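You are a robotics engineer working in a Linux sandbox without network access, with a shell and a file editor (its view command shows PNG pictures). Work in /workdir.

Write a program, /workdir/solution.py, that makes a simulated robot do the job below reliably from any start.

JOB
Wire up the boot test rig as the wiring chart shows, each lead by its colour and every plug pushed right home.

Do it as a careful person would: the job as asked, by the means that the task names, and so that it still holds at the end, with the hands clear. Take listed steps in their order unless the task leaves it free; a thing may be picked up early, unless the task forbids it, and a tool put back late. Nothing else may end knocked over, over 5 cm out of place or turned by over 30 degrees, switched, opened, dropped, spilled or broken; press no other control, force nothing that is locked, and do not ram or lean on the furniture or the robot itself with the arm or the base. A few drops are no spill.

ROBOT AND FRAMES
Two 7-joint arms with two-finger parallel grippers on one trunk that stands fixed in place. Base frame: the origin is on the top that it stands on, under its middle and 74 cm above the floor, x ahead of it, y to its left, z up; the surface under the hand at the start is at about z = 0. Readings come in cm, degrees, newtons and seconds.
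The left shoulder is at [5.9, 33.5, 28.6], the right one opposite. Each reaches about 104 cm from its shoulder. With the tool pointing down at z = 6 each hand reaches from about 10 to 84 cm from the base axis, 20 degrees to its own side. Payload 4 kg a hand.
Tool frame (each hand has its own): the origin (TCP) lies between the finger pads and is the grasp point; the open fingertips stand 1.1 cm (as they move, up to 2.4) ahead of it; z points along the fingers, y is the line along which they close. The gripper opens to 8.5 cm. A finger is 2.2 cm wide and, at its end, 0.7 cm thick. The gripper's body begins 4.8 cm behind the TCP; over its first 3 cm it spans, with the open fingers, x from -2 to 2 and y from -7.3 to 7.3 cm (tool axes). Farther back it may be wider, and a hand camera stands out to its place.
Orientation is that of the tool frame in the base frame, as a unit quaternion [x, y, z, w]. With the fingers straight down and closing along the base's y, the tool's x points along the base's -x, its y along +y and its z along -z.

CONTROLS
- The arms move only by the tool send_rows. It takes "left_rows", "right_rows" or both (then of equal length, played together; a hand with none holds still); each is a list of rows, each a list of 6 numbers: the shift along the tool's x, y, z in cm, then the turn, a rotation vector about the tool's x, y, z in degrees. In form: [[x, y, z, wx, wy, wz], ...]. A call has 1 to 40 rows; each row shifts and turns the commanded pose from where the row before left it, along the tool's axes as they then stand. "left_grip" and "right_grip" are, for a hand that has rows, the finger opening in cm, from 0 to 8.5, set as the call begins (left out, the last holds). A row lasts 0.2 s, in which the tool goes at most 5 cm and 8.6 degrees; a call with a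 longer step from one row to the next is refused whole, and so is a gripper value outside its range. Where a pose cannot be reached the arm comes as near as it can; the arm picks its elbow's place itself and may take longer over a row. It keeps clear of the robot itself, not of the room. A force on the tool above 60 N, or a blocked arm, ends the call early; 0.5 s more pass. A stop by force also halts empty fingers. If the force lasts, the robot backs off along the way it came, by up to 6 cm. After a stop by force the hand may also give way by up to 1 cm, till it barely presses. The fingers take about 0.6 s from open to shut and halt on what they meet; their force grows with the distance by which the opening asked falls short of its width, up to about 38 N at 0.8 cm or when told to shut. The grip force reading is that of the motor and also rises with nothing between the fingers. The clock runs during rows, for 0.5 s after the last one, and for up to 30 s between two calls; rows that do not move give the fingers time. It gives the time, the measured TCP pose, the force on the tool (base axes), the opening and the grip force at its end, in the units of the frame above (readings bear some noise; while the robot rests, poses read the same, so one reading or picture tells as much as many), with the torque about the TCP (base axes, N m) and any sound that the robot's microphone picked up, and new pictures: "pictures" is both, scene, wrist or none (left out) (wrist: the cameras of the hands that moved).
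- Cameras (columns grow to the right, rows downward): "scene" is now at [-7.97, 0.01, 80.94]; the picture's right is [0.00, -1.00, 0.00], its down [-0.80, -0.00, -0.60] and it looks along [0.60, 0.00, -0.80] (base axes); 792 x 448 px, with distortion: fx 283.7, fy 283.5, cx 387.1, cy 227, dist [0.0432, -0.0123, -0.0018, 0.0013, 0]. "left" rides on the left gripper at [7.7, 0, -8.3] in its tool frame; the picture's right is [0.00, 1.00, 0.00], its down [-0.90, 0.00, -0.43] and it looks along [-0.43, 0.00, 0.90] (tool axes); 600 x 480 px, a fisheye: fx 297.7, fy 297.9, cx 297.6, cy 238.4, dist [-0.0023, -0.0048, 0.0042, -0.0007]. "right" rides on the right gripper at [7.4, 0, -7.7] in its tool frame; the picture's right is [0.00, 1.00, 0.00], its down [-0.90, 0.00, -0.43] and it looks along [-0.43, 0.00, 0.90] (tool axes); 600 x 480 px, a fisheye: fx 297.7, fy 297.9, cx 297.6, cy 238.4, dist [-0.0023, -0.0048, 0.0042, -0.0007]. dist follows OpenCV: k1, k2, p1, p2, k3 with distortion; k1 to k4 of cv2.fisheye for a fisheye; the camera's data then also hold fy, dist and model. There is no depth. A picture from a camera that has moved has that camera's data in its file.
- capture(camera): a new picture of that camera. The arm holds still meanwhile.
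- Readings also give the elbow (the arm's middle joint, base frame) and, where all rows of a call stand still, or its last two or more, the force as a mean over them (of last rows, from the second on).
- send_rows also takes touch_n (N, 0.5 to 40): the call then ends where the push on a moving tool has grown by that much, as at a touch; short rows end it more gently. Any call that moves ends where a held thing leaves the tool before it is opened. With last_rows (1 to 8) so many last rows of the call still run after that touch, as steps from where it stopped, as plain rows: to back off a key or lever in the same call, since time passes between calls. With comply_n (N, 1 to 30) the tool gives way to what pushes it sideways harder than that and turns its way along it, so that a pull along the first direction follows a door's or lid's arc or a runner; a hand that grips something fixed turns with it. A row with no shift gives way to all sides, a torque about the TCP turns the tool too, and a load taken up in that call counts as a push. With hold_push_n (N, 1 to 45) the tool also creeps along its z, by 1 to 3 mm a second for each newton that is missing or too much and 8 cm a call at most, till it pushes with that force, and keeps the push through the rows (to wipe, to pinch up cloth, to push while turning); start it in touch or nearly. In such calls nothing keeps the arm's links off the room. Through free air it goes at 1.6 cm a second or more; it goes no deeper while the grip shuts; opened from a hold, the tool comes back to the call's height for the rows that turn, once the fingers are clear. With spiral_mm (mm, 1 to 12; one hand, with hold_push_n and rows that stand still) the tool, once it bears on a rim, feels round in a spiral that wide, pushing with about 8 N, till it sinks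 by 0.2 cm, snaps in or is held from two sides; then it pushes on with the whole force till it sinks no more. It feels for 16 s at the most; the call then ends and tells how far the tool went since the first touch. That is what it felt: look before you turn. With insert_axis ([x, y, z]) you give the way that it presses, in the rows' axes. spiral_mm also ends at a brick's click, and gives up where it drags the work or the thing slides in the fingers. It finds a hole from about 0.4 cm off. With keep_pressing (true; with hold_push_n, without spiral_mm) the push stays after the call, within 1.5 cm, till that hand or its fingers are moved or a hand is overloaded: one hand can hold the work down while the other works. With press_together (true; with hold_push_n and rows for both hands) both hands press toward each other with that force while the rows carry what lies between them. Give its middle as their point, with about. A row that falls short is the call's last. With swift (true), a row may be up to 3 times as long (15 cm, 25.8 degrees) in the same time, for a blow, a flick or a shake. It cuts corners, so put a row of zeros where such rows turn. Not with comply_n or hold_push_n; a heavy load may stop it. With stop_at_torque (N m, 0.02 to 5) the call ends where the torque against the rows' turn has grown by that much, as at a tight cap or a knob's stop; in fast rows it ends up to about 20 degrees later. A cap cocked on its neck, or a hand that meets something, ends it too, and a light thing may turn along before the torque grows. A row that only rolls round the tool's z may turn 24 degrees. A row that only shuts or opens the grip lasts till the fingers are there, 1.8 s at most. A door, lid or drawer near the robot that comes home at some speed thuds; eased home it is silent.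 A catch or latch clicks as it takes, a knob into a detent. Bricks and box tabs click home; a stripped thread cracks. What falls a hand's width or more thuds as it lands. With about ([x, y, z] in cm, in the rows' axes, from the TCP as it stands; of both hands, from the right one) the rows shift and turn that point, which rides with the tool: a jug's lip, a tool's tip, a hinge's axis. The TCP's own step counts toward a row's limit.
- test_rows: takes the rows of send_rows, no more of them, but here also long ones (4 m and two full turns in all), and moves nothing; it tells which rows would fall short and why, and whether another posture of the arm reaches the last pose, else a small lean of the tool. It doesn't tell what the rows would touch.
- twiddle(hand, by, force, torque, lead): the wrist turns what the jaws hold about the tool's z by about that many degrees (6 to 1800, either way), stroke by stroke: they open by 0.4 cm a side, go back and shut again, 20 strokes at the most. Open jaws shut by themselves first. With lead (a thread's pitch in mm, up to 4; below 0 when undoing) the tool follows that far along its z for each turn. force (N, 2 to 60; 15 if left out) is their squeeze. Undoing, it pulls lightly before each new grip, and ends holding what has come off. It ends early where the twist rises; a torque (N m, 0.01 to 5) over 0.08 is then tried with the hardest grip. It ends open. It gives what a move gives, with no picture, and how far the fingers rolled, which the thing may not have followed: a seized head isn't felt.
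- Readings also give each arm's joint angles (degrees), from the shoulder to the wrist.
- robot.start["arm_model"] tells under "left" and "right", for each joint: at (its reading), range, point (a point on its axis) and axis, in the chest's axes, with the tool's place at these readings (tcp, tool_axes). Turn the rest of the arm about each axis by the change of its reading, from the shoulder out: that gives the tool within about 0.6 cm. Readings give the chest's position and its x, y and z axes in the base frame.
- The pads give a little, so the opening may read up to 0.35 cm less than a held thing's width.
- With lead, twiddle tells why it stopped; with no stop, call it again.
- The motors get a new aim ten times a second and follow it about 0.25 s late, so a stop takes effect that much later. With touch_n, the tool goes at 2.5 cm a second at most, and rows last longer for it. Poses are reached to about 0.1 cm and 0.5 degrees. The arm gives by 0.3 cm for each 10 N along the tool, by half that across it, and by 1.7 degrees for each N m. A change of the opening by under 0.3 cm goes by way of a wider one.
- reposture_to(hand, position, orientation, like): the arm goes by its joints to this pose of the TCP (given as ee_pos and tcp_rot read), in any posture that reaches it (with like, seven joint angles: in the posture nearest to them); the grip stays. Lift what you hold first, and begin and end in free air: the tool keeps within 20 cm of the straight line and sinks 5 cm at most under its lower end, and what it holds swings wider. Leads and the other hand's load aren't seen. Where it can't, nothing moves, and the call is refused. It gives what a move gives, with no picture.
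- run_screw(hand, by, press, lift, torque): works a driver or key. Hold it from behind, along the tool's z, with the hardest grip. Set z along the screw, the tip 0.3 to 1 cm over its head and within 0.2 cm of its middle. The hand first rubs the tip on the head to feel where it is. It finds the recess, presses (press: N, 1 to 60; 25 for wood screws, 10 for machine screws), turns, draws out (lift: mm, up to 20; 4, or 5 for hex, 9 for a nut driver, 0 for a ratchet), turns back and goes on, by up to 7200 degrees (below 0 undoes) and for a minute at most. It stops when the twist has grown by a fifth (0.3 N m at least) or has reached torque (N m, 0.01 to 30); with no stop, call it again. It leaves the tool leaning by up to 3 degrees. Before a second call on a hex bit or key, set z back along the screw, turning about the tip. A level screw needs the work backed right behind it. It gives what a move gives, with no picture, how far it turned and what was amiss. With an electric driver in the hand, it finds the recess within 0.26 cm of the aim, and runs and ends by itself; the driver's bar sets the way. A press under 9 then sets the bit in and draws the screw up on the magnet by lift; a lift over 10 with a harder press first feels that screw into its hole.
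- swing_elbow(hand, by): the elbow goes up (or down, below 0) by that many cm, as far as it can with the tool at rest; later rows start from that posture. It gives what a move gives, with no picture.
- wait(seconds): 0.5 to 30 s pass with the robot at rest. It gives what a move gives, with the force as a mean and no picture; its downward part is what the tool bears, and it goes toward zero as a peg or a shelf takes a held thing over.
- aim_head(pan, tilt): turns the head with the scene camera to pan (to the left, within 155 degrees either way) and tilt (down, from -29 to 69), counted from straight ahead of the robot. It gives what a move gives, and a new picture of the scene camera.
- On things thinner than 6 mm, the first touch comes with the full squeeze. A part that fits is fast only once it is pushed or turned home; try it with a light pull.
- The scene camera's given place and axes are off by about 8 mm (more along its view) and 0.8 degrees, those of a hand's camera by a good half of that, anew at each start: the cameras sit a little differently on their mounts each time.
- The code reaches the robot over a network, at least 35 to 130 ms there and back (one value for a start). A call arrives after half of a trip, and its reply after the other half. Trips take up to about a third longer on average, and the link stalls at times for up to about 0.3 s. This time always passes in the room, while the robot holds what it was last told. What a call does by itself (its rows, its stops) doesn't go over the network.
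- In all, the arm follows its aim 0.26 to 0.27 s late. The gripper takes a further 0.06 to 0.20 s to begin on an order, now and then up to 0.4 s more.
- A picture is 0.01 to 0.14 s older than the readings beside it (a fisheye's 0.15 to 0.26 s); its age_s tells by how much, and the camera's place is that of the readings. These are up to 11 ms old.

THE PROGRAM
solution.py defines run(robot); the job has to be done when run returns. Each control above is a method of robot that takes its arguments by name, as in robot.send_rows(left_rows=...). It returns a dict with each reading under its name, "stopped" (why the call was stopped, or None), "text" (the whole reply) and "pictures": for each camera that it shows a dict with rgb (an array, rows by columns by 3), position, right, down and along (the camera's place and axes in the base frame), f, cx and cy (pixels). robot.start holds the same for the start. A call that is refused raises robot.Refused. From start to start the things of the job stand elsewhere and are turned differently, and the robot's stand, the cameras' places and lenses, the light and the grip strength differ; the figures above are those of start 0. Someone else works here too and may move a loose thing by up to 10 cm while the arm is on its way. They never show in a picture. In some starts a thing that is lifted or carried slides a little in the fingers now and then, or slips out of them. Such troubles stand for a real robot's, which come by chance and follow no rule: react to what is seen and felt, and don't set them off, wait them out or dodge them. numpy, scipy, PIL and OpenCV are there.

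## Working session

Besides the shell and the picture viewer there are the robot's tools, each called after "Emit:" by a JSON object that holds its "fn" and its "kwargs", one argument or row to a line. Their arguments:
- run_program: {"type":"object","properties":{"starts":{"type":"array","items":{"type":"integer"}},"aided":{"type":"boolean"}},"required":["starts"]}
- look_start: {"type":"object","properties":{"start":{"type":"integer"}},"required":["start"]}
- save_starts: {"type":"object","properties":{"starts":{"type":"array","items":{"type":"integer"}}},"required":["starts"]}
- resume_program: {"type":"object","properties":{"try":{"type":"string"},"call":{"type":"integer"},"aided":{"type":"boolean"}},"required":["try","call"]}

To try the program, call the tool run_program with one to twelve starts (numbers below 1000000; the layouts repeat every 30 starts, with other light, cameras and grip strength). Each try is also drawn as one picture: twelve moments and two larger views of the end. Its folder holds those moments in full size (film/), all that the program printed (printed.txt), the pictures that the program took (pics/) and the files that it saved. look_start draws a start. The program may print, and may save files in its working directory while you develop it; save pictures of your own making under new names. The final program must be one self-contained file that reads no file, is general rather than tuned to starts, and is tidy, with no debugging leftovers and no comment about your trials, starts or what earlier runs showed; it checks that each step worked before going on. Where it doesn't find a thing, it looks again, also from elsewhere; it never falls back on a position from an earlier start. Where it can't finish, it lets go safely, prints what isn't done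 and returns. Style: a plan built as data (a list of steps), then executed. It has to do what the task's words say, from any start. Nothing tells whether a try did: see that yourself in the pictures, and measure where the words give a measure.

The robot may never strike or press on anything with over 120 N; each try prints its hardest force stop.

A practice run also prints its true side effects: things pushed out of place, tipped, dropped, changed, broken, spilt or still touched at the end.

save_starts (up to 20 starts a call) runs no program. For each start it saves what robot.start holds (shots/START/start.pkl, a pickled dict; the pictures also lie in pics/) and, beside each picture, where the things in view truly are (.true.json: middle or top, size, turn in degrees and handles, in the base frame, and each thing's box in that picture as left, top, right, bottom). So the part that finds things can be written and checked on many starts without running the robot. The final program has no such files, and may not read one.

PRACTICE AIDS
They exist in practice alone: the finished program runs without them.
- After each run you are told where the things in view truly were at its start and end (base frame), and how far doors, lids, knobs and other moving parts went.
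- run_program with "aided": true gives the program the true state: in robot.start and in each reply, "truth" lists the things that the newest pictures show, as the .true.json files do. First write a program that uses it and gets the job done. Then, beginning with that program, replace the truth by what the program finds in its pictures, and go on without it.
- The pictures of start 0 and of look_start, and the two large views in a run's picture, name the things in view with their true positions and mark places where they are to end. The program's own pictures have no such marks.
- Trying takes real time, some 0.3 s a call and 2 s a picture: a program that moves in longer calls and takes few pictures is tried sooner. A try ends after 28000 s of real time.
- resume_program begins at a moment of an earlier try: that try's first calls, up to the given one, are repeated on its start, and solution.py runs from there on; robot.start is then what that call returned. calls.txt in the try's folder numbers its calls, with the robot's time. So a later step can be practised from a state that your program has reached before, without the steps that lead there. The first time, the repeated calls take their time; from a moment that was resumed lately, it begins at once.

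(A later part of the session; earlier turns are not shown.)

```bash
cd /workdir && cat src/d_hand.py src/e_job.py
```

```text
# ------------------------------------------------------------------------------------------------
# The hands

TIP = 2.36  # from the TCP to the tips of nearly shut fingers
PAD_HALF_WIDTH, FINGER_THICKNESS = 1.1, 0.8
TRAVEL_HEIGHT = 16.5  # the fingers pass over the boxes
REST_POSTURE = [-7.0, 13.0, -14.0, 53.0, 10.0, 104.0, 146.0]
SHORTEST_SPAN, LONGEST_SPAN = 25.5, 72.0  # from the shoulder to the wrist
STILL = [0.0] * 6


def hand_points(opening, fingers_only=False):
    """Points all over the hand and its camera, in the tool frame."""
    def part(*levels):
        return np.array([(side * x, y, z) for x, ys, z in levels for y in ys for side in (-1, 1)])

    inner = opening / 2
    parts = [part((1.15, (inner, inner + FINGER_THICKNESS), TIP), (1.15, (inner, inner + 1.3), -1.2)),
             part((1.4, (inner, inner + 2.4), -1.0), (1.4, (2.0, 6.6), -5.0), (1.4, (2.0, 7.0), -7.0)),
             part((2.0, (inner, inner + 1.8), -1.8), (2.0, (0.4, 2.4), -6.0))]
    parts += [corners * (1, -1, 1) for corners in parts]
    if not fingers_only:
        parts += [part((2.0, (-4.0, 4.0), -4.8), (3.0, (-7.3, 7.3), -7.8), (4.5, (-4.5, 4.5), -12.0)),
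                  part((2.8, (-4.5, 4.5), -6.0), (2.8, (-4.5, 4.5), -12.0)) + 7.7 * AHEAD]
    shares = np.linspace(0, 0.5, 4)[:, None, None, None]
    return np.concatenate([(shares * corners[:, None] + (1 - shares) * corners[None]).reshape(-1, 3)
                           for corners in parts])


def row_between(before, after):
    step = before.inverse() @ after
    return [*step.place.tolist(), *Rotation.from_matrix(step.turn).as_rotvec(degrees=True).tolist()]


class Hand:
    """One arm; readings is the newest reply, shared by both."""

    def __init__(self, robot, side, readings):
        self.robot, self.side, self.readings = robot, side, readings
        self.outward = 1.0 if side == 'left' else -1.0
        self.rest = Pose((50, 35 * self.outward, 53), fingers_down(30 * self.outward, 15))
        self.mount = None
        model = robot.start['arm_model'][side]
        chest = Pose(readings['chest position'], np.transpose(readings['chest axes']))
        self.shoulder = chest.apply(model['point'][1])
        self.wrist = -UP * np.linalg.norm(np.subtract(model['tcp'], model['point'][5]))

    def read(self, name):
        return self.readings[f'{self.side}_{name}']

    @property
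    def pose(self):
        return Pose(self.read('ee_pos'), Rotation.from_quat(self.read('tcp_rot')).as_matrix())

    def slack(self, poses, wall):
        """Roughly how many cm the arm keeps from its limits on the way through these poses.

        A hand turned or tilted inward of its arm makes the elbow swing out, on the right toward the wall.
        """
        wrists = np.array([pose.apply(self.wrist) for pose in poses])
        arms = np.linspace(wrists, np.append(wrists[1:], wrists[-1:], 0), 5) - self.shoulder
        spans = np.linalg.norm(arms, axis=-1)
        headings = (np.array([pose.yaw - 180 for pose in poses]) * self.outward + 90) % 360 - 90
        inward = np.degrees(np.arctan2(arms[0, :, 1] * self.outward, arms[0, :, 0])) - headings
        tilt = max(np.degrees(pose.turn[1, 2]) for pose in poses)
        elbow = self.shoulder[1] + 0.4 * arms[0, :, 1].min() - 0.5 * max(0.0, inward.max() + 8) - max(0.0, tilt)
        other_arm = np.linalg.norm((wrists - self.shoulder * (1, -1, 1))[:, :2], axis=1)
        return min(spans.min() - SHORTEST_SPAN, LONGEST_SPAN - spans.max(), other_arm.min() - 19.5,
                   (42 - inward.max()) / 4, 170 - headings.max(), 170 - np.ptp(headings),
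                   elbow - wall - 9 if self.outward < 0 else 9)

    def lifted(self, pose, height):
        """The pose at this height at least, drawn toward the shoulder if the arm is too short for it."""
        pose = pose.shifted(UP * max(0.0, height - pose.place[2]))
        arm = pose.apply(self.wrist) - self.shoulder
        share = np.sqrt((LONGEST_SPAN - 0.5) ** 2 - arm[2] ** 2) / np.linalg.norm(arm[:2])
        return pose.shifted(arm * (1, 1, 0) * min(0.0, share - 1))

    def reaches(self, poses):
        rows = [row_between(*pair) for pair in zip([self.pose, *poses], poses)]
        return 'fall short' not in self.robot.test_rows(**{f'{self.side}_rows': rows})['text']

    def send(self, rows, grip=None, **options):
        options[f'{self.side}_rows'] = rows
        if grip is not None:
            options[f'{self.side}_grip'] = float(grip)
        reply = self.robot.send_rows(**options)
        self.readings.update(reply)
        return reply

    def go(self, poses, pace, grip=None, **options):
        """Heads through the poses at pace cm a row; returns why it was stopped, if it was."""
        way = [self.pose]
        for pose in poses:
            start = way[-1]
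            count = int(np.ceil(max(start.distance(pose) / pace, start.angle(pose) / 7.0, 0.5)))
            way += [start.toward(pose, (i + 1) / count) for i in range(count)]
        rows = [row_between(*pair) for pair in zip(way, way[1:])]
        for first in range(0, len(rows), 40):
            stopped = self.send(rows[first:first + 40], grip, **options)['stopped']
            if stopped:
                return stopped
        return None

    def move(self, *poses, pace=4.0, **options):
        """Goes through the poses in free air."""
        stopped = self.go(poses, pace, **options)
        if stopped:
            raise Setback(f'the {self.side} arm was {stopped}')
        if self.pose.distance(poses[-1]) > 1.5 or self.pose.angle(poses[-1]) > 4:
            raise Setback(f'the {self.side} arm fell short of its aim')

    def settle(self, pose, within):
        """Takes out what a move left of the way to a pose."""
        for _ in range(3):
            if self.pose.distance(pose) > within:
                self.move(self.pose.toward(pose, 0.8))

    def feel(self, pose, force, pace):
        """Creeps toward a pose until the push on the tool has grown by force; tells whether it did."""
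        return bool(self.go([pose], pace, touch_n=force))

    def grip(self, opening):
        self.send([STILL], opening)
        return self.read('grip_width')

    def picture(self):
        return self.send([STILL], pictures='wrist')['pictures'][self.side]

    def park(self):
        """Rises out of the other arm's way and takes a posture that leaves every joint room."""
        here = self.pose
        across = np.clip(here.place[1] * self.outward, 0, 33) * self.outward
        self.go([self.lifted(here, TRAVEL_HEIGHT), Pose((42, across, 40), here.turn)], 4.8, grip=3.0)
        try:
            self.readings.update(self.robot.reposture_to(
                hand=self.side, position=self.rest.place.tolist(), like=REST_POSTURE,
                orientation=Rotation.from_matrix(self.rest.turn).as_quat().tolist()))
        except self.robot.Refused:
            self.move(self.rest)


# ------------------------------------------------------------------------------------------------
# The job

Grasp = namedtuple('Grasp', 'hand tool way width')  # tool: its pose in the frame of what it holds
GRIP_BEHIND = 1.85  # from a plug's front to the middle of the pads
TAIL_GRIP_BEHIND = 2.3  # lets the hand stand upright at a tall box; only round plugs are held so
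SPARE_OPENING = 1.0
CARRY_HEIGHT = 7.5
CLOSE_LOOK_HEIGHT = 11.5
LEANS = (8, 5, 11, 2, 14, -1, 17, -4)  # fingers near upright get the deepest hold on a flat plug
ROLLS = (0, 12, -12)  # a twisted cable may keep a flat plug tipped to either side
SHIFT_LEANS = (0, -4, 8, -8, 16, -16, 24, -24)
SURVEY_VIEWS = ((0, 0, 25, 0), (-3, -22, 12, -15), (-6, 22, 25, 10), (-12, 0, 8, 18), (-17, 0, 18, -10))


def tool_on(height, behind, lean, yaw=0.0):
    """The tool's pose in the frame of a thing that it holds with the fingertips on the bench."""
    turn = fingers_down(yaw, lean)
    lowest = PAD_HALF_WIDTH * abs(np.sin(np.radians(lean))) - height / 2
    return Pose(-behind * AHEAD - (TIP + lowest / np.cos(np.radians(lean))) * turn[:, 2], turn)


def rolled(pose, width, roll):
    """A tool pose with its fingertips on the bench, tipped sideways so that only one of them is."""
    pivot = Pose(pose.apply(UP * TIP) + UP * 0.4, turned(pose.yaw + 180))
    rise = (width / 2 + FINGER_THICKNESS) * abs(np.sin(np.radians(roll)))
    return pivot @ Pose(UP * rise, turned(roll=roll)) @ pivot.inverse() @ pose


class Job:
    def __init__(self, robot):
        self.robot = robot
        readings = dict(robot.start)
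        self.hands = [Hand(robot, side, readings) for side in ('left', 'right')]
        self.feet = [np.zeros(3)] + [hand.shoulder * (1, 1, 0) for hand in self.hands]
        self.working = None
        self.rig = None
        self.last_seen = {}  # for a socket, the pose of the plug that belongs in it
        self.seated, self.redone = set(), set()
        self.tries, self.hindered, self.pushes = Counter(), Counter(), Counter()  # per socket
        self.tried_holds = []  # where leads have been taken to shift them

    # ---- room

    def take_turn(self, hand):
        if self.working not in (None, hand):
            self.working.park()
        self.working = hand
        return hand

    def make_room(self):
        for hand in sorted(self.hands, key=lambda hand: -hand.outward * hand.pose.place[1]):
            hand.park()

    def clear_hands(self):
        self.take_turn(None)

    def seat(self, name):
        return self.rig @ Pose(socket_spot(name))

    def taken_seats(self, names=SOCKETS):
        return [self.seat(name) for name in names if name in self.seated]

    def clearance(self, points):
        """The least distance from points to the boxes and the plugs in them."""
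        points = self.rig.inverse().apply(points)
        blocks = [((0, box.right, 0), (box.depth, box.left, box.height)) for box in BOXES.values()]
        blocks += [socket_spot(name) + [(-4.5, -0.8, -0.8), (0, 0.8, 0.6)] for name in self.seated]
        return min(np.linalg.norm(np.clip(points, low, high) - points, axis=1).min() for low, high in blocks)

    def grasps(self, tool, way, width):
        """The grasps, with their slack, by which a held thing can go through these poses."""
        poses = [pose @ tool for pose in way]
        slacks = [(hand.slack(poses, self.rig.place[1] + BENCH_RIGHT), hand) for hand in self.hands]
        found = [(slack, Grasp(hand, tool, poses, width)) for slack, hand in slacks if slack > 0]
        body = hand_points(width + SPARE_OPENING) if found else None
        return found if found and all(self.clearance(pose.apply(body)) > 0.3 for pose in poses) else []

    def manages(self, hand, tool, way, width):
        return any(grasp.hand is hand for _, grasp in self.grasps(tool, way, width))

    def choose(self, grasps):
        """The first of these grasps that the robot confirms it can carry out."""
        for grasp in islice(grasps, 8):
            hand = self.take_turn(grasp.hand)
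            if hand.reaches([hand.lifted(grasp.way[0], TRAVEL_HEIGHT), *grasp.way]):
                return grasp
        return None

    # ---- looking

    def survey(self):
        """Finds the rig and the hand cameras' mounts."""
        heads = ((0, 58), (0, 48), (-15, 62), (15, 62))
        roughs = (rough_rig(View(self.robot.aim_head(pan=pan, tilt=tilt)['pictures']['scene'])) for pan, tilt in heads)
        rough = next(filter(None, roughs), None)
        if rough is None:
            raise Setback('the rig is nowhere to be seen')
        pictures = []
        for hand in self.hands:
            self.take_turn(hand)
            for across, yaw, lean, roll in SURVEY_VIEWS:
                pose = Pose((rough.place[0] - 5, across * hand.outward, 13),
                            fingers_down(yaw * hand.outward, lean, roll * hand.outward))
                if hand.reaches([pose]):
                    hand.move(pose)
                    pictures.append((hand.side, hand.picture()))
        rig, mounts, agreeing = calibrate(pictures, rough)
        if min(agreeing.values()) < 10:
            raise Setback('too few sockets showed clearly')
        self.rig = rig
        for hand in self.hands:
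            hand.mount = mounts[hand.side]

    def look(self, hand):
        view = View(hand.picture(), hand.mount)
        fingers = hand.pose.apply(hand_points(hand.read('grip_width'), fingers_only=True))
        return TopView(view, self.rig, fingers, self.feet)

    def overview(self, y, back=0.0, lean=-20):
        """Looks down on the bench in front of the rig, about this y."""
        y = float(np.clip(y, max(-40, self.rig.place[1] + BENCH_RIGHT + 24), 40))
        hand = self.take_turn(max(self.hands, key=lambda hand: y * hand.outward + 28 * (hand is self.working)))
        turn = fingers_down(np.clip(y * hand.outward - 20, 0, 20) * hand.outward, lean)
        pose = Pose((self.rig.place[0] - 1 - back, y, 17 + max(0, back)), turn)
        raised = hand.lifted(hand.pose, TRAVEL_HEIGHT)
        if not hand.reaches([raised, pose]):
            hand.park()
            raised = hand.pose
        hand.move(raised, pose, pace=4.8, grip=2.6)
        return self.look(hand)

    def loose_plugs(self, top, colour):
        """The loose plugs of a lead that a view shows, by the socket that each belongs in."""
        names = [name for name in CHART[colour] if name not in self.seated]
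        kinds = [SOCKETS[name].kind for name in names]
        found = top.loose_plugs(colour, set(kinds), self.taken_seats())[:len(names)]

        def merit(pairs):
            plugs = [(fits[SOCKETS[name].kind], self.seat(name)) for name, fits in pairs]
            return sum(plug.score - 2e-5 * plug.pose.distance(seat) ** 2 for plug, seat in plugs)

        pairs = max((list(zip(order, found)) for order in permutations(names)), key=merit)
        plugs = {name: fits[SOCKETS[name].kind] for name, fits in pairs}
        self.last_seen.update({name: plug.pose for name, plug in plugs.items()})
        return plugs

    def scan(self):
        """Notes where the leads lie."""
        sightings = {colour: [] for colour in CHART}
        for across in (-28, -3, 22):
            top = self.overview(self.rig.place[1] + across)
            for colour in CHART:
                sightings[colour].append(self.loose_plugs(top, colour))
        for found in sightings.values():
            best = max(found, key=lambda plugs: sum(plug.score for plug in plugs.values()))
            self.last_seen.update({name: plug.pose for name, plug in best.items()})

    def find(self, name):
        """A view that shows the plug for a socket, and that plug, whether loose or half in."""
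        colour, seat = LEAD_OF[name], self.seat(name)
        y = 0.7 * self.last_seen.get(name, seat).place[1] + 0.3 * seat.place[1]
        tops = []
        for aside, back in ((0, 0), (8, -4), (-8, 5), (24, 3), (-24, 3), (-8, -4)):
            tops.append(self.overview(y + aside + 3 * (self.tries[name] % 3 - 1), back))
            loose = self.loose_plugs(tops[-1], colour).get(name)
< truncated lines 309-431 >
...ug)
            if self.hindered[name] < 2 and self.crowding(close, colour, [pose @ Pose(-GRIP_BEHIND * AHEAD)], width)[0]:
                return None
            try:
                if not self.take(hand, pose @ grasp.tool, width, roll, flatten=self.pushes[name] % 2):
                    return None
            except PoorHold as setback:
                print(f'Grip the plug for {name}: {setback}')
                continue
            held = Pose((hand.pose.inverse() @ pose).place * (1, 0, 1), grasp.tool.turn.T)
            if self.hindered[name] < 4 and self.straddles(hand, held, name):
                self.let_go(hand, width)
                return None
            return close, held
        return None

    def straddles(self, hand, held, name):
        """Whether another lead runs between the fingers, over the plug that they hold."""
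        view = View(hand.picture(), hand.mount)
        return covered_share(view, LEAD_OF[name], SOCKETS[name].kind, hand.pose @ held) > 0.08

    def look_closely(self, grasp, colour, plug):
        """A view from right over a plug, and the plug's pose in it."""
        hand = grasp.hand
        hand.move(*(hand.lifted(grasp.way[0], height) for height in (TRAVEL_HEIGHT, CLOSE_LOOK_HEIGHT)),
                  grip=grasp.width + SPARE_OPENING)
        close = self.look(hand)
        for fits in close.loose_plugs(colour, [plug.kind], self.taken_seats()):
            pose = fits[plug.kind].pose
            if pose.distance(plug.pose) < 1.2 and pose.angle(plug.pose) < 12:
                return close, pose
        raise Setback("its plug wasn't where it had been seen")

    def plug_up(self, hand, name, top, close, held):
        """Carries the held plug to its socket, first drawing it back if a lead lies across its pin."""
        kind, pose = SOCKETS[name].kind, hand.pose @ held
        shape, way = SHAPES[kind], self.way_to_socket(kind, pose, name)
        if self.crowding(close, LEAD_OF[name], [pose @ Pose(0.8 * AHEAD)], shape.width)[0]:
            detour = [pose] + self.way_to_socket(kind, pose @ Pose((-shape.pin - 0.8, 0, 0.3)), name)
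            way = detour if self.manages(hand, held.inverse(), detour, shape.width) else way
        try:
            hand.move(*(step @ held.inverse() for step in way[1:-1]), pace=2.0, touch_n=10)
            hand.settle(way[-2] @ held.inverse(), 0.1)
            self.push_home(hand, held, name, was_in=False)
        except Setback:
            self.lay_aside(top, hand, held, name)
            raise

    def push_home(self, hand, held, name, was_in):
        """Pushes the held plug in until it snaps, tries it with a light pull and lets go."""
        seat, width = self.seat(name), SHAPES[SOCKETS[name].kind].width
        inward = seat.turn[:, 0]
        self.pushes[name] += 1
        reply = hand.send([STILL] * 2, hold_push_n=25, spiral_mm=5, insert_axis=(inward @ hand.pose.turn).tolist())
        gap = -(seat.inverse() @ hand.pose @ held).place[0]
        if hand.read('grip_width') < width - 0.3:
            raise Setback('its plug slipped out of the fingers')
        if 'snap' not in str(reply.get('heard')) and not (was_in and gap < 0.2):
            raise Setback("its plug didn't snap in")
        if gap > 0.19 and self.pushes[name] < 3:
            raise Setback('its plug stopped short of home')
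        if not hand.feel(hand.pose.shifted(-inward * 0.6), 3, 0.05):
            raise Setback("its plug didn't hold against a light pull")
        self.seated.add(name)
        self.let_go(hand, width)

    def lay_aside(self, top, hand, held, name):
        """After a mishap, lays the plug down where it can lie flat, if the fingers still hold it."""
        kind, seat, width = SOCKETS[name].kind, self.seat(name), hand.read('grip_width')
        if width > 0.5:
            if seat.distance(hand.pose @ held) < 4:
                hand.feel(hand.pose.shifted(-AHEAD * 2.5), 30, 0.5)
            for place in islice(self.clear_places(top, name, seat.shifted(-AHEAD * 8)), 30):
                way = self.way_to_socket(kind, place, name)[4::-1]
                if self.manages(hand, held.inverse(), way, width):
                    hand.go([step @ held.inverse() for step in way[:-1]], 2.0, touch_n=10)
                    break
            self.put_down(hand, width)
        self.last_seen[name] = hand.pose @ held

    def push_again(self, top, plug, name):
        """Sets a plug square in its socket and pushes it home; one that only hangs from there is drawn off."""
        seat, width = self.seat(name), SHAPES[plug.kind].width
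        tools = [tool_on(1.4, GRIP_BEHIND + extra, lean) for extra in (0.2, 0.6) for lean in LEANS]
        grasp = self.choose(grasp for tool in tools for _, grasp in self.grasps(tool, [plug.pose, seat], width))
        if grasp is None:
            raise Setback("its plug can't be reached in the socket")
        hand, pose = grasp.hand, grasp.way[0]
        hand.move(hand.lifted(pose, TRAVEL_HEIGHT), pose.shifted(UP * 2), pace=2.0, grip=width + SPARE_OPENING)
        hand.move(pose, pace=0.4, touch_n=3)
        if hand.grip(0) < width - 0.3:
            self.let_go(hand, width)
            self.shift(top, name, plug.pose, by_cable=True)
            raise Setback("its plug wasn't in the socket after all")
        held = hand.pose.inverse() @ plug.pose
        hand.feel(Pose(plug.pose.place, seat.turn) @ held.inverse(), 15, 0.1)
        try:
            self.push_home(hand, held, name, was_in=True)
        except Setback:
            self.lay_aside(top, hand, held, name)
            raise

    # ---- moving a lead to where it can be worked on

    def clear_places(self, top, name, pose):
        """Places from where a plug could go right into its socket: first near, free and roomy ones."""
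        colour, kind, seat = LEAD_OF[name], SOCKETS[name].kind, self.seat(name)
        places = [Pose((*seat.apply((x, y, 0))[:2], SHAPES[kind].height / 2), turned(pose.yaw * share))
                  for x in range(-18, -3, 2) for y in range(-24, 25, 2) for share in (0, 0.5, 1)]
        places = [place for place in places if place.distance(pose) > 3.5
                  and all(place.distance(anchor) < 24 for anchor in self.taken_seats(CHART[colour]))]
        costs = np.array([place.distance(pose) + abs(place.yaw) / 20 for place in places])
        for behind, width, cost in ((GRIP_BEHIND, 4.0, 15), (4.5, 1.0, 8), (7.0, 1.0, 4)):
            costs += cost * self.crowding(top, colour, [place @ Pose(-behind * AHEAD) for place in places], width)
        tight = []
        for place in (places[index] for index in np.argsort(costs)):
            if self.plugging_grasps(kind, place, name):
                if all(self.plugging_grasps(kind, place.shifted(by), name) for by in (AHEAD, -AHEAD, LEFT, -LEFT)):
                    yield place
                else:
                    tight.append(place)
        yield from tight

    def shifting_grasps(self, top, name, pose, by_cable):
        """The grasps that bring a plug to a better place, or half of the way, without tugging at its other end."""
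        colour, shape = LEAD_OF[name], SHAPES[SOCKETS[name].kind]
        anchors = self.taken_seats(CHART[colour])
        cable = [spot for spot in top.cable_poses(colour) if all(spot.distance(anchor) > 12 for anchor in anchors)]
        holds = [] if by_cable else [(pose @ Pose(-GRIP_BEHIND * AHEAD), shape.width, shape.height)]
        holds += [(spot, CABLE_WIDTH, CABLE_WIDTH) for spot in sorted(cable, key=Pose(pose.apply(-4 * AHEAD)).distance)]

        def drawback(choice):
            part, (spot, width, _) = choice
            tried = sum(np.linalg.norm((spot.place - place)[:2]) < 0.8 for place in self.tried_holds)
            return 2 * tried + 3 * self.crowding(top, colour, [spot], width + 0.4)[0] - part

        def tugs(spot, end):
            spare = SLACK_LENGTH - spot.distance(pose)
            return any(end.distance(anchor) > max(spot.distance(anchor), spare) for anchor in anchors)

        places = list(islice(self.clear_places(top, name, pose), 30))
        for part, (spot, width, height) in sorted(product((1.0, 0.5), holds[:18]), key=drawback):
            tools = [tool_on(height, 0, lean, yaw) for lean in SHIFT_LEANS for yaw in (0, 180)]
            tools = [tool for tool in tools if self.grasps(tool, [spot], width)]
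            lift = UP * (0.8 if width == CABLE_WIDTH else 2.0)
            for place in places:
                lying = Pose((*pose.place[:2], place.place[2]), turned(pose.yaw))
                end = lying.toward(place, part) @ lying.inverse() @ spot
                way = [spot, spot.shifted(lift), spot.toward(end, 0.5).shifted(lift), end.shifted(lift), end]
                found = [entry for tool in tools for entry in self.grasps(tool, way, width)]
                if found and not tugs(spot, end):
                    yield next((grasp for slack, grasp in found if slack > 1.5), found[0][1])

    def shift(self, top, name, pose, by_cable):
        """Moves a plug to a better place, held by its body or else drawn along by its cable."""
        grasp = self.choose(self.shifting_grasps(top, name, pose, by_cable))
        if grasp is None:
            raise Setback("its plug can't be got at")
        hand, width = grasp.hand, grasp.width
        self.tried_holds.append((grasp.way[0] @ grasp.tool.inverse()).place)
        hand.move(hand.lifted(grasp.way[0], TRAVEL_HEIGHT))
        if self.take(hand, grasp.way[0], width):
            hand.go(grasp.way[1:-1], 2.0, touch_n=6)
            self.put_down(hand, width)

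    # ---- checking and ordering

    def shows_home(self, top, name):
        """Whether a plug sits square and deep; one that a second push has confirmed is judged more mildly."""
        seat = self.seat(name)
        least_score, widest_gap = (0.6, 0.28) if name in self.redone else (0.87, 0.13)
        plug = abs(seat.place[1] - top.eye[1]) < 12 and top.plug_in(LEAD_OF[name], SOCKETS[name].kind, seat)
        if not plug or plug.score < least_score:
            return False
        offset = seat.inverse() @ plug.pose
        return -offset.place[0] < widest_gap and abs(offset.yaw) < 6

    def inspect(self):
        """Looks at every seated plug; one that has come out, or partly out, counts as loose again."""
        doubtful = set(self.seated)
        for name in SOCKETS:
            for aside in (-7, 0, 5):
                if name in doubtful:
                    top = self.overview(self.seat(name).place[1] + aside, back=-4, lean=-5)
                    doubtful = {other for other in doubtful if not self.shows_home(top, other)}
        self.seated -= doubtful
        self.redone |= doubtful

    def steady(self):
        """After a setback, opens the working hand and lifts it clear."""
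        if self.working:
            self.working.grip(max(2.6, self.working.read('grip_width')))
            self.working.go([self.working.lifted(self.working.pose, CLOSE_LOOK_HEIGHT)], 2.0)

    def cramped(self, name):
        """Whether a plug can be taken to a socket from few of the places in front of it."""
        kind, seat = SOCKETS[name].kind, self.seat(name)
        places = [Pose((*seat.apply((x, y, 0))[:2], SHAPES[kind].height / 2)) for x in (-6, -10) for y in (-6, 0, 6)]
        return np.mean([bool(self.plugging_grasps(kind, place, name)) for place in places]) < 0.6

    def socket_order(self):
        """The open sockets, in an order in which a plugged lead seldom hangs over a loose plug.

        A plug that must first be shifted needs more room, and at a cramped socket goes before its neighbour.
        Plugging one end of a lead swings the other about, so the end that lies farther out goes last,
        and if neither does, the end that has no plugged neighbour.
        """
        poses = {name: self.last_seen.get(name, self.seat(name)) for name in SOCKETS if name not in self.seated}
        lying = {name: self.rig.inverse().apply(pose.apply(-GRIP_BEHIND * AHEAD)) for name, pose in poses.items()}
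        room = {name: 5 if self.plugging_grasps(SOCKETS[name].kind, pose, name) else 10 for name, pose in poses.items()}
        urgent = [name for name in poses if room[name] > 5 and self.cramped(name)]

        def hindrance(first, later):
            left, right = (SOCKETS[name].y for name in CHART[first])
            corners = np.array([(0, left), (-10, left), (-15, (left + right) / 2), (-10, right), (0, right)])
            loop = np.linspace(corners[:-1], corners[1:], 12).reshape(-1, 2)
            return sum(max(0.0, 1 - np.linalg.norm(loop - lying[name][:2], axis=1).min() / room[name]) ** 2
                       + 1.5 * (name in urgent and min(abs(SOCKETS[name].y - y) for y in (left, right)) < 5)
                       for name in CHART[later] if name in lying)

        def cost(order):
            travel = np.abs(np.diff([20] + [SOCKETS[CHART[colour][0]].y for colour in order])).sum()
            return sum(hindrance(*pair) for pair in combinations(order, 2)) + 1e-3 * travel

        names = []
        for colour in min(permutations(CHART), key=cost):
            ends = [name for name in CHART[colour] if name in lying]
            left_hemmed, right_hemmed = (any(abs(SOCKETS[name].y - SOCKETS[other].y) < 7 for other in names)
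                                         for name in CHART[colour])
            lies_left = sum(lying[name][1] - SOCKETS[name].y for name in ends) > 8 * (left_hemmed - right_hemmed)
            names += ends[::-1] if lies_left else ends
        return names


# ------------------------------------------------------------------------------------------------
# The plan

Step = namedtuple('Step', 'title action arguments tries')
ROUNDS = 5


def carry_out(job, plan):
    """Does the steps in turn, each until it works or its tries are used up; tells whether all worked."""
    worked = 0
    for step in plan:
        for _ in range(step.tries):
            try:
                step.action(*step.arguments)
                worked += 1
                break
            except (Setback, job.robot.Refused) as setback:
                print(f'{step.title}: {setback}')
                job.steady()
    return worked == len(plan)


def run(robot):
    job = Job(robot)
    preparation = [Step('Make room', job.make_room, (), 2), Step('Find the rig', job.survey, (), 3)]
    carry_out(job, preparation)
    if job.rig:
        carry_out(job, [Step('Find the leads', job.scan, (), 2)])
        for _ in range(ROUNDS):
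            wiring = [Step(f'Plug {LEAD_OF[name]} into {name}', job.connect, (name,), 5) for name in job.socket_order()]
            if wiring:
                carry_out(job, wiring + [Step('Look the plugs over', job.inspect, (), 2)])
    carry_out(job, [Step('Clear the hands', job.clear_hands, (), 2)])
    undone = [f'{LEAD_OF[name]} in {name}' for name in SOCKETS if name not in job.seated]
    print('Not done: ' + ', '.join(undone) if undone else 'All eight plugs are home.')
```

```bash
cd /workdir && ls runs/057_start397/pics | grep png | tr '\n' ' ' | head -c 3000; echo; sed -n 120,300p runs/057_start397/calls.txt | cut -c1-200
```

```text
000_left.png 000_right.png 000_scene.png 006_scene.png 009_left.png 013_left.png 016_left.png 020_left.png 023_left.png 030_right.png 033_right.png 037_right.png 040_right.png 044_right.png 048_right.png 051_right.png 058_left.png 061_left.png 065_left.png 074_left.png 085_left.png 089_left.png 097_left.png 1000_left.png 1011_left.png 1023_left.png 1049_right.png 1054_left.png 1064_left.png 1076_left.png 1103_right.png 1108_left.png 110_left.png 1118_left.png 1144_right.png 1149_left.png 114_left.png 1160_left.png 1184_left.png 1187_left.png 1196_left.png 1224_right.png 1229_left.png 122_left.png 1239_left.png 1264_right.png 1270_left.png 1279_left.png 1304_left.png 1307_left.png 1316_left.png 1328_left.png 133_left.png 1352_left.png 1355_left.png 1364_left.png 136_left.png 1376_left.png 1401_left.png 1404_left.png 1414_left.png 1426_left.png 144_left.png 1450_left.png 1453_left.png 1464_left.png 1476_left.png 1501_left.png 1504_left.png 1514_left.png 1525_left.png 1549_left.png 1552_left.png 1557_right.png 1560_right.png 1565_left.png 1574_left.png 157_right.png 1586_left.png 1615_right.png 161_right.png 1620_left.png 1630_left.png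 1642_left.png 1671_right.png 1676_left.png 167_right.png 1686_left.png 1713_right.png 1718_left.png 1727_left.png 1754_right.png 1759_left.png 1769_left.png 176_right.png 1794_left.png 1797_left.png 1806_left.png 1833_right.png 1838_left.png 1848_left.png 1874_right.png 1879_left.png 1889_left.png 1914_left.png 1917_left.png 1926_left.png 1954_right.png 1959_left.png 1968_left.png 1991_left.png 1994_left.png 2004_left.png 200_right.png 2016_left.png 2041_left.png 2044_left.png 2053_left.png 205_left.png 2065_left.png 2090_left.png 2093_left.png 2103_left.png 2115_left.png 2139_left.png 2142_left.png 2152_left.png 2163_left.png 216_left.png 2187_left.png 2190_left.png 2200_left.png 2212_left.png 2236_left.png 2239_left.png 2244_right.png 2247_right.png 2253_left.png 2263_left.png 2288_right.png 2293_left.png 2304_left.png 230_left.png 2331_right.png 2336_left.png 2345_left.png 2373_right.png 2378_left.png 2388_left.png 2414_right.png 2419_left.png 2429_left.png 2454_right.png 2459_left.png 2468_left.png 2493_left.png 2496_left.png 2505_left.png 2531_right.png 2536_left.png 2545_left.png 2570_right.png 2575_left.png 2585_left.png 2610_left.png 2613_left.png 261_right.png 2623_left.png 2648_left.png 2651_left.png 2661_left.png 266_left.png 2673_left.png 2698_left.png 2701_left.png 2711_left.png 2723_left.png 2747_left.png 2750_left.png 2759_left.png 2770_left.png 277_left.png 2794_left.png 2797_left.png 2806_left.png 2817_left.png 2842_left.png 2845_left.png 2855_left.png 2868_left.png 2893_left.png 2896_left.png 2901_right.png 2904_right.png 2909_left.png 290_left.png 2918_left.png 2943_right.png 2948_left.png 2958_left.png 2983_right.png 2988_left.png 2997_left.png 3024_right.png 3029_left.png 3038_left.png 3065_right.png 3070_left.png 3080_left.png 3106_right.png 3111_left.png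 3121_left.png 3148_right.png 3153_left.pn
120 205.8 s send_rows
121 212.2 s send_rows
122 213.1 s send_rows
123 228.5 s send_rows
124 229.9 s send_rows
125 231.1 s send_rows
126 232.7 s send_rows
127 234.5 s send_rows
128 236.8 s reposture_to
129 236.9 s test_rows
130 239.3 s send_rows
131 240.1 s send_rows
132 240.5 s test_rows
133 243.1 s send_rows
134 244.0 s send_rows
135 245.8 s send_rows
136 247.4 s send_rows
137 248.5 s send_rows
138 250.0 s send_rows
139 251.0 s send_rows
140 251.8 s send_rows
141 258.6 s send_rows
142 263.3 s send_rows
143 265.2 s send_rows
144 266.3 s send_rows
145 267.9 s send_rows
146 268.0 s test_rows
147 269.4 s send_rows
148 270.3 s send_rows
149 279.8 s send_rows
150 282.9 s reposture_to
151 283.1 s test_rows
152 287.5 s send_rows
153 289.7 s send_rows
154 291.4 s send_rows
155 292.4 s send_rows
156 294.0 s send_rows
157 295.0 s send_rows
158 298.0 s send_rows
159 299.1 s send_rows
160 300.9 s send_rows
161 301.9 s send_rows
162 303.6 s send_rows
163 304.9 s send_rows
164 305.8 s send_rows
165 308.5 s send_rows
166 310.8 s reposture_to
167 310.9 s test_rows
168 313.7 s send_rows
169 314.5 s send_rows
170 317.4 s send_rows
171 318.7 s reposture_to
172 318.8 s test_rows
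173 323.7 s send_rows
174 324.5 s send_rows
175 326.2 s send_rows
176 327.1 s send_rows
177 328.5 s send_rows
178 329.5 s send_rows
179 331.2 s send_rows
180 336.8 s send_rows
181 342.5 s send_rows
182 344.1 s send_rows
183 345.6 s send_rows
184 346.4 s send_rows
185 348.3 s send_rows
186 349.1 s send_rows
187 350.8 s send_rows
188 356.4 s send_rows
189 358.2 s send_rows
190 363.9 s send_rows
191 365.7 s send_rows
192 371.3 s send_rows
193 377.0 s send_rows
194 378.6 s send_rows
195 380.2 s send_rows
196 381.0 s send_rows
197 382.8 s send_rows
198 383.6 s send_rows
199 385.2 s send_rows
200 390.9 s send_rows
201 392.9 s send_rows
202 398.6 s send_rows
203 400.6 s send_rows
204 406.2 s send_rows
205 411.9 s send_rows
206 413.5 s send_rows
207 420.8 s test_rows
208 421.8 s send_rows
209 424.1 s send_rows
210 424.9 s send_rows
211 426.5 s send_rows
212 432.2 s send_rows
213 434.2 s send_rows
214 439.9 s send_rows
215 445.5 s send_rows
216 447.1 s send_rows
217 452.7 s send_rows
218 453.6 s send_rows
219 456.4 s send_rows
220 460.1 s reposture_to
221 460.2 s test_rows
222 462.9 s send_rows
223 463.8 s send_rows
224 466.7 s send_rows
225 468.3 s reposture_to
226 468.4 s test_rows
227 473.2 s send_rows
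228 474.1 s send_rows
229 475.8 s send_rows
230 476.6 s send_rows
231 478.3 s send_rows
232 483.9 s send_rows
233 485.7 s send_rows
234 491.4 s send_rows
235 497.0 s send_rows
236 498.6 s send_rows
237 500.1 s send_rows
238 500.9 s send_rows
239 502.7 s send_rows
240 503.5 s send_rows
241 505.1 s send_rows
242 510.8 s send_rows
243 512.6 s send_rows
244 518.2 s send_rows
245 520.3 s send_rows
246 525.9 s send_rows
247 531.6 s send_rows
248 533.2 s send_rows
249 534.6 s send_rows
250 535.5 s send_rows
251 537.2 s send_rows
252 538.8 s send_rows
253 544.5 s send_rows
254 546.1 s send_rows
255 551.7 s send_rows
256 553.8 s send_rows
257 559.4 s send_rows
258 565.0 s send_rows
259 566.7 s send_rows
260 574.7 s test_rows
261 575.8 s send_rows
262 578.0 s send_rows
263 578.8 s send_rows
264 580.3 s send_rows
265 585.9 s send_rows
266 587.7 s send_rows
267 593.4 s send_rows
268 599.0 s send_rows
269 600.6 s send_rows
270 606.3 s send_rows
271 607.1 s send_rows
272 610.1 s send_rows
273 613.9 s reposture_to
274 614.0 s test_rows
275 616.8 s send_rows
276 617.6 s send_rows
277 620.6 s send_rows
278 622.0 s reposture_to
279 622.1 s test_rows
280 626.9 s send_rows
281 627.8 s send_rows
282 629.5 s send_rows
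283 630.3 s send_rows
284 632.0 s send_rows
285 637.6 s send_rows
286 639.4 s send_rows
287 645.1 s send_rows
288 650.7 s send_rows
289 652.3 s send_rows
290 653.8 s send_rows
291 654.6 s send_rows
292 656.3 s send_rows
293 657.1 s send_rows
294 658.6 s send_rows
295 664.2 s send_rows
296 666.0 s send_rows
297 671.7 s send_rows
298 673.5 s send_rows
299 679.2 s send_rows
300 684.8 s send_rows
```

```bash
cd /workdir && sed -n 155,300p src/e_job.py
```

```text
        for found in sightings.values():
            best = max(found, key=lambda plugs: sum(plug.score for plug in plugs.values()))
            self.last_seen.update({name: plug.pose for name, plug in best.items()})

    def find(self, name):
        """A view that shows the plug for a socket, and that plug, whether loose or half in."""
        colour, seat = LEAD_OF[name], self.seat(name)
        y = 0.7 * self.last_seen.get(name, seat).place[1] + 0.3 * seat.place[1]
        tops = []
        for aside, back in ((0, 0), (8, -4), (-8, 5), (24, 3), (-24, 3), (-8, -4)):
            tops.append(self.overview(y + aside + 3 * (self.tries[name] % 3 - 1), back))
            loose = self.loose_plugs(tops[-1], colour).get(name)
            stuck = self.tries[name] > 1 and tops[-1].plug_in(colour, SOCKETS[name].kind, seat)
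            if stuck and not (loose and loose.score > stuck.score + 0.15):
                return tops[-1], stuck
            if loose:
                return tops[-1], loose
        return tops[0], None

    def crowding(self, top, colour, places, width):
        """For each of these grip places on a lead, whether a lead or the unseen is in the fingers' way."""
        reach = width / 2 + 0.3 + FINGER_THICKNESS
        flat = patch((-1.3, 1.3), (-reach, reach))
        points = np.array([place.apply(flat) for place in places])
        crowded = top.read(top.visible, points).mean(-1) < 0.7
        hanging = points + np.interp(self.rig.place[0] - points[..., :1], (4, 15), (SOCKET_HEIGHT - 0.5, 0)) * UP
        for other, names in CHART.items():
            solid = top.solid(other).astype(np.float32)
            if other == colour:
                crowded |= top.read(solid, points) @ (abs(flat[:, 1]) > width / 2 + 0.6) > 3
            else:
                for level in [points, hanging] if self.taken_seats(names) else [points]:
                    crowded |= top.read(solid, level).sum(-1) > 3
        return crowded

    # ---- taking hold and letting go

    def take(self, hand, pose, width, roll=0, flatten=False):
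        """Closes on a thing with the fingertips on the bench; False if they can't get down there.

        The fingers narrow just above the bench, so that they come down inside any cable nearby.
        Where they catch on the thing's own edge, a nudge from both sides centres it. A tipped plug
        is met with the hand rolled alike, held lightly and set flat before it is squeezed. To flatten
        one whose tail may stand off the bench, that light hold is taken higher up.
        """
        entry = rolled(pose, width, roll)
        above = entry.shifted(UP * 1.4)
        hand.move(pose.shifted(UP * 6), above, pace=2.0, grip=width + SPARE_OPENING)
        hand.settle(above, 0.2)
        hand.feel(entry.shifted(UP * 0.4), 3, 0.25)
        for openings in ([width + 0.3], [width, width + 0.35]):
            for opening in openings:
                hand.grip(opening)
            hand.feel(entry.shifted(-UP * 0.4), 4, 0.15)
            if hand.pose.place[2] - entry.place[2] < 0.14:
                if flatten:
                    hand.move(hand.pose.shifted(UP * 0.55))
                if roll or flatten:
                    hand.grip(width - 0.15)
                    hand.go([entry.toward(pose, 0.5), pose, pose.shifted(-UP * 0.3)], 0.15, touch_n=20)
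                self.squeeze(hand, width)
                if hand.read('force')[2] > 4:  # eases off the bench
                    hand.move(hand.pose.shifted(UP * 0.2))
                return True
        self.let_go(hand, width)
        return False

    def squeeze(self, hand, width):
        """Shuts the fingers; a plug that rolls on edge between them reads narrow and lifts the hand."""
        height = hand.pose.place[2]
        felt = hand.grip(0)
        least, most = (width - 0.105, width + 0.14) if width > CABLE_WIDTH else (0.05, width + 0.35)
        if not least < felt < most or hand.pose.place[2] - height > 0.13:
            self.let_go(hand, max(felt, width))
            raise PoorHold(f"the fingers didn't get a square hold (they closed to {felt} cm)")

    def let_go(self, hand, width):
        hand.grip(width + SPARE_OPENING)
        hand.go([hand.pose.shifted(UP * 8 - AHEAD * 0.6)], 2.0)

    def put_down(self, hand, width):
        if not hand.feel(hand.pose.shifted(UP * (TIP + 0.9 - hand.pose.place[2])), 8, 1.0):
            hand.feel(hand.pose.shifted(-UP * 1.0), 3, 0.2)
        self.let_go(hand, width)

    # ---- plugging in

    def way_to_socket(self, kind, pose, name):
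        """The poses through which a plug goes from the bench into its socket."""
        seat, pin = self.seat(name), SHAPES[kind].pin
        x, y, _ = self.rig.inverse().apply(pose.apply(AHEAD * pin))
        overhung = any(abs(SOCKETS[other].y - y) < 3 for other in self.seated)
        lifted = pose.shifted(UP * (CARRY_HEIGHT - pose.place[2]) - AHEAD * max(0.0, x + (4 if overhung else 1.5)))
        ready = seat @ Pose(-AHEAD * (pin + 0.4))
        above = ready.shifted(UP * (CARRY_HEIGHT - SOCKET_HEIGHT) - AHEAD * 0.4)
        return [pose, pose.toward(lifted, 0.5), lifted, lifted.toward(above, 0.5), above, ready, seat]

    def plugging_grasps(self, kind, pose, name):
        """The grasps that take a plug from this pose right into its socket, best first."""
        shape, way = SHAPES[kind], self.way_to_socket(kind, pose, name)
        if min(self.clearance(step.apply(rod(shape.pin, 0, 1, 1, 0.2))) for step in way[1:3]) < 0.2:
            return []
        tools = [tool_on(shape.height, GRIP_BEHIND, lean) for lean in LEANS]
        tools += [tool_on(shape.height, TAIL_GRIP_BEHIND, lean) for lean in (5, 2) if kind == 'banana']
        rated = [(rank / 3 + max(0, 3 - slack) + (grasp.hand is not self.working), grasp)
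                 for rank, tool in enumerate(tools) for slack, grasp in self.grasps(tool, way, shape.width)]
        return [grasp for _, grasp in sorted(rated, key=lambda entry: entry[0])]

    def connect(self, name):
        """Takes the plug for a socket there, or first to a place from where that can be done."""
        self.tries[name] += 1
        top, plug = self.find(name)
        if plug is None:
            self.shift(top, name, self.last_seen.get(name, self.seat(name)), by_cable=True)
            raise Setback('its plug is nowhere to be seen')
        if plug.pose.place[2] > SOCKET_HEIGHT / 2:
            return self.push_again(top, plug, name)
        grasp = self.choose(self.plugging_grasps(plug.kind, plug.pose, name))
        if grasp is None:
            self.shift(top, name, plug.pose, by_cable=False)
            raise Setback('its plug lay out of reach')
        picked = self.pick_up(grasp, plug, name)
        if picked is None:
            self.hindered[name] += 1
            self.shift(top, name, plug.pose, by_cable=self.hindered[name] != 3)
            raise Setback("the fingers couldn't get at its plug")
        self.plug_up(grasp.hand, name, top, *picked)

    def pick_up(self, grasp, plug, name):
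        """Grips a plug; returns a close view from before and the plug's pose in the tool frame, or None."""
        hand, colour, width = grasp.hand, LEAD_OF[name], grasp.width
        for roll in (0, 0) if plug.kind == 'banana' else ROLLS:
            if roll and not self.manages(hand, Pose(), [rolled(grasp.way[0], width, roll)], width):
                continue
            close, pose = self.look_closely(grasp, colour, plug)
            if self.hindered[name] < 2 and self.crowding(close, colour, [pose @ Pose(-GRIP_BEHIND * AHEAD)], width)[0]:
                return None
            try:
                if not self.take(hand, pose @ grasp.tool, width, roll, flatten=self.pushes[name] % 2):
                    return None
            except PoorHold as setback:
                print(f'Grip the plug for {name}: {setback}')
                continue
            held = Pose((hand.pose.inverse() @ pose).place * (1, 0, 1), grasp.tool.turn.T)
            if self.hindered[name] < 4 and self.straddles(hand, held, name):
                self.let_go(hand, width)
```

```bash
cd /workdir && cat tmp/sheet.py; cat tmp/mkresume2.py; cat src/dev_log.py; python tmp/sheet.py runs/057_start397 tmp/s397.png 4 157 161 167 176 200 205 216 230 261 266 277 290
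```

```text
import sys,glob,cv2,numpy as np
run,out,cols=sys.argv[1],sys.argv[2],int(sys.argv[3])
ims=[]
for n in sys.argv[4:]:
    f=glob.glob(f'runs/{run}/pics/{n}_*.png')[0]
    im=cv2.imread(f)[0:320,60:540]; im=cv2.resize(im,None,fx=0.8,fy=0.8,interpolation=cv2.INTER_AREA)[::-1,::-1].copy()
    cv2.putText(im,f.split('/')[-1][:-4],(3,14),0,0.5,(0,255,255),1); ims.append(im)
while len(ims)%cols: ims.append(np.zeros_like(ims[0]))
cv2.imwrite(out,np.vstack([np.hstack(ims[i:i+cols]) for i in range(0,len(ims),cols)]))
# usage: mkresume2.py run "seated,names" "todo,names" -> tmp/res.py ; rig and mounts from the run's own survey pictures
import sys,pickle,glob,json,cv2,numpy as np,importlib.util,os
run=sys.argv[1]
spec=importlib.util.spec_from_file_location('sol','tmp/cand.py'); S=importlib.util.module_from_spec(spec); spec.loader.exec_module(S)
def pic(f):
    d=json.load(open(f[:-4]+'.json')); d['rgb']=cv2.imread(f)[...,::-1].copy(); return d
def calib(run):
    fs=sorted(glob.glob(f'runs/{run}/pics/*.png')); fs=[f for f in fs if not os.path.basename(f).startswith('000')]
    rough=S.rough_rig(S.View(pic(fs[0])))
    pics=[(f.split('_')[-1][:-4],pic(f)) for f in fs[1:11]]
    return S.calibrate(pics,rough)
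if __name__=='__main__':
    rig,m,ag=calib(run); print(rig.place,rig.yaw,ag)
    L=lambda p:f'Pose({p.place.tolist()}, {p.turn.tolist()})'
    seated=set(filter(None,sys.argv[2].split(','))); todo=sys.argv[3].split(',')
    open('tmp/res.py','w').write(f'''
def run(robot):
    if 'arm_model' not in robot.start: robot.start['arm_model'] = {pickle.load(open('shots/0/start.pkl','rb'))['arm_model']!r}
    job = Job(robot)
    job.rig = {L(rig)}
    job.hands[0].mount, job.hands[1].mount = {L(m['left'])}, {L(m['right'])}
    job.seated = {seated!r}
    job.working = min(job.hands, key=lambda h: h.pose.place[2])
    carry_out(job, [Step(f'Plug {{LEAD_OF[name]}} into {{name}}', job.connect, (name,), {sys.argv[4] if len(sys.argv)>4 else 2}) for name in {todo!r}] + [Step('Look', job.inspect, (), 1)])
    print('left', set(SOCKETS) - job.seated)
''')


# ---- development logging (not part of the final program)
import pickle, time as _time, traceback
np.set_printoptions(suppress=True, precision=2, linewidth=200)
import builtins
_LOG = open('log.txt', 'w', buffering=1)
def log(*a): builtins.print(*a, file=_LOG)
def print(*a):
    log(*a); builtins.print(*a)
FRONT = {'banana': 1.0, 'wide': 1.33, 'slim': 1.43}
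COUNT = [0, 0]
LAST = {}
_send = Hand.send
def _true(truth, colour=None):
    out = []
    for t in truth or []:
        w = t['name'].split()
        if w[-1] == 'plug' and colour in (None, w[0]):
            turn = turned(t['yaw'] + 90)
            out.append((w[0], w[1], Pose(np.array(t['centre']) + turn[:, 0] * FRONT[w[1]], turn), t))
    return out
def send(self, rows, grip=None, **options):
    reply = _send(self, rows, grip, **options)
    COUNT[1] += 1
    if options.get('pictures'):
        COUNT[0] += 1
        p = reply['pictures'][self.side]
        p['truth'] = LAST['truth'] = reply.get('truth'); p['n'] = COUNT[0]
        pickle.dump(dict(pic=p, side=self.side, tool=(self.pose.place, self.pose.turn), width=self.read('grip_width'), time=reply['time'],
                         mount=self.mount and (self.mount.place, self.mount.turn), rig=JOB.rig and (JOB.rig.place, JOB.rig.turn), seated=set(JOB.seated)), open(f'snap_{COUNT[0]:03d}.pkl', 'wb'))
    P = self.pose
    note = ''
    if JOB.rig and self.side == 'right' and self.read('elbow')[1] < JOB.rig.place[1] + BENCH_RIGHT + 9: note += f' ELBOW {self.read("elbow")}'
    if reply['stopped']: note += ' STOP ' + reply['stopped'][:70]
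    if reply.get('heard'): note += f' HEARD {reply["heard"]}'
    if 'hold_push_n' in options: note += ' TEXT ' + reply['text'][:260].replace('\n', ' | ')
    if options.get('pictures'): note += f' SNAP {COUNT[0]}'
    log(f'      . {reply["time"]:6.1f} {self.side[0]} n{len(rows)} {P.place} yaw {(P.yaw % 360) - 180:.0f} w {self.read("grip_width")} F {np.array(self.read("force"))} q {np.round(self.read("joint angles")).astype(int)}{note}')
    return reply
Hand.send = send
def _wrap(cls, name, show=None):
    inner = getattr(cls, name)
    def outer(self, *args, **kw):
        log(f'   > {name}', *[a for a in args if isinstance(a, (str, float, bool))], *[f'{k}={v}' for k, v in kw.items() if isinstance(v, (str, float, bool))], getattr(self, 'side', ''))
        t0 = _time.process_time()
        out = inner(self, *args, **kw)
        if show: show(self, args, out)
        if _time.process_time() - t0 > 5: log(f'   < {name} cpu {_time.process_time() - t0:.1f}')
        return out
    setattr(cls, name, outer)
def _err(colour, plug):
    T = sorted(_true(LAST.get('truth'), colour), key=lambda t: t[2].distance(plug.pose))
    if not T: return ''
    e = T[0][2].inverse() @ plug.pose
    return f'true {T[0][1]} err {e.place} {e.yaw:.1f} tilt {T[0][3].get("tilt")}'
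def _plugs(self, args, out):
    for name, plug in out.items():
        log(f'     plug {name} {plug.kind} {plug.pose.place} {plug.pose.yaw:.0f} score {plug.score:.2f}', _err(LEAD_OF[name], plug))
def _in(self, args, out):
    log('     in socket', args[0], out and (round(out.score, 2), round(out.pose.distance(args[2]), 2), _err(args[0], out)))
_wrap(Job, 'loose_plugs', _plugs)
_wrap(TopView, 'plug_in', _in)
_wrap(Job, 'survey', lambda self, args, out: log('     rig', self.rig.place, self.rig.yaw))
_wrap(Job, 'socket_order', lambda self, args, out: log('     order', out))
_wrap(Job, 'take', lambda self, args, out: log('     took', out, 'aim', args[1].place))
for _name in ('connect', 'push_home', 'lay_aside', 'push_again', 'shift', 'inspect', 'steady', 'overview', 'scan'): _wrap(Job, _name)
_wrap(Hand, 'park')
_init = Job.__init__
def init(self, robot):
    global JOB
    JOB = self
    _init(self, robot)
Job.__init__ = init
_cs = covered_share
def covered_share(view, colour, kind, pose):
    out = _cs(view, colour, kind, pose)
    log(f'     COVERED {colour} {kind} {out:.3f} snap {COUNT[0]}')
    pickle.dump((colour, kind, pose.place, pose.turn), open(f'held_{COUNT[0]:03d}.pkl', 'wb'))
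    return out
_push = Job.push_home
def push_home(self, hand, held, name, was_in):
    plain = hand.send
    def send(rows, grip=None, **o):
        r = plain(rows, grip, **o)
        if 'spiral_mm' in o: log(f'     GAP {name} | {-(self.seat(name).inverse() @ hand.pose @ held).place[0]:.3f} | {r.get("heard")} | {[v for k, v in r.items() if "since the first" in k]}')
        return r
    hand.send = send
    try: _push(self, hand, held, name, was_in)
    finally: del hand.send
Job.push_home = push_homeTraceback (most recent call last):
  File "/workdir/tmp/sheet.py", line 5, in <module>
    f=glob.glob(f'runs/{run}/pics/{n}_*.png')[0]
      ~~~~~~~~~~~~~~~~~~~~~~~~~~~~~~~~~~~~~~~^^^
IndexError: list index out of range
```

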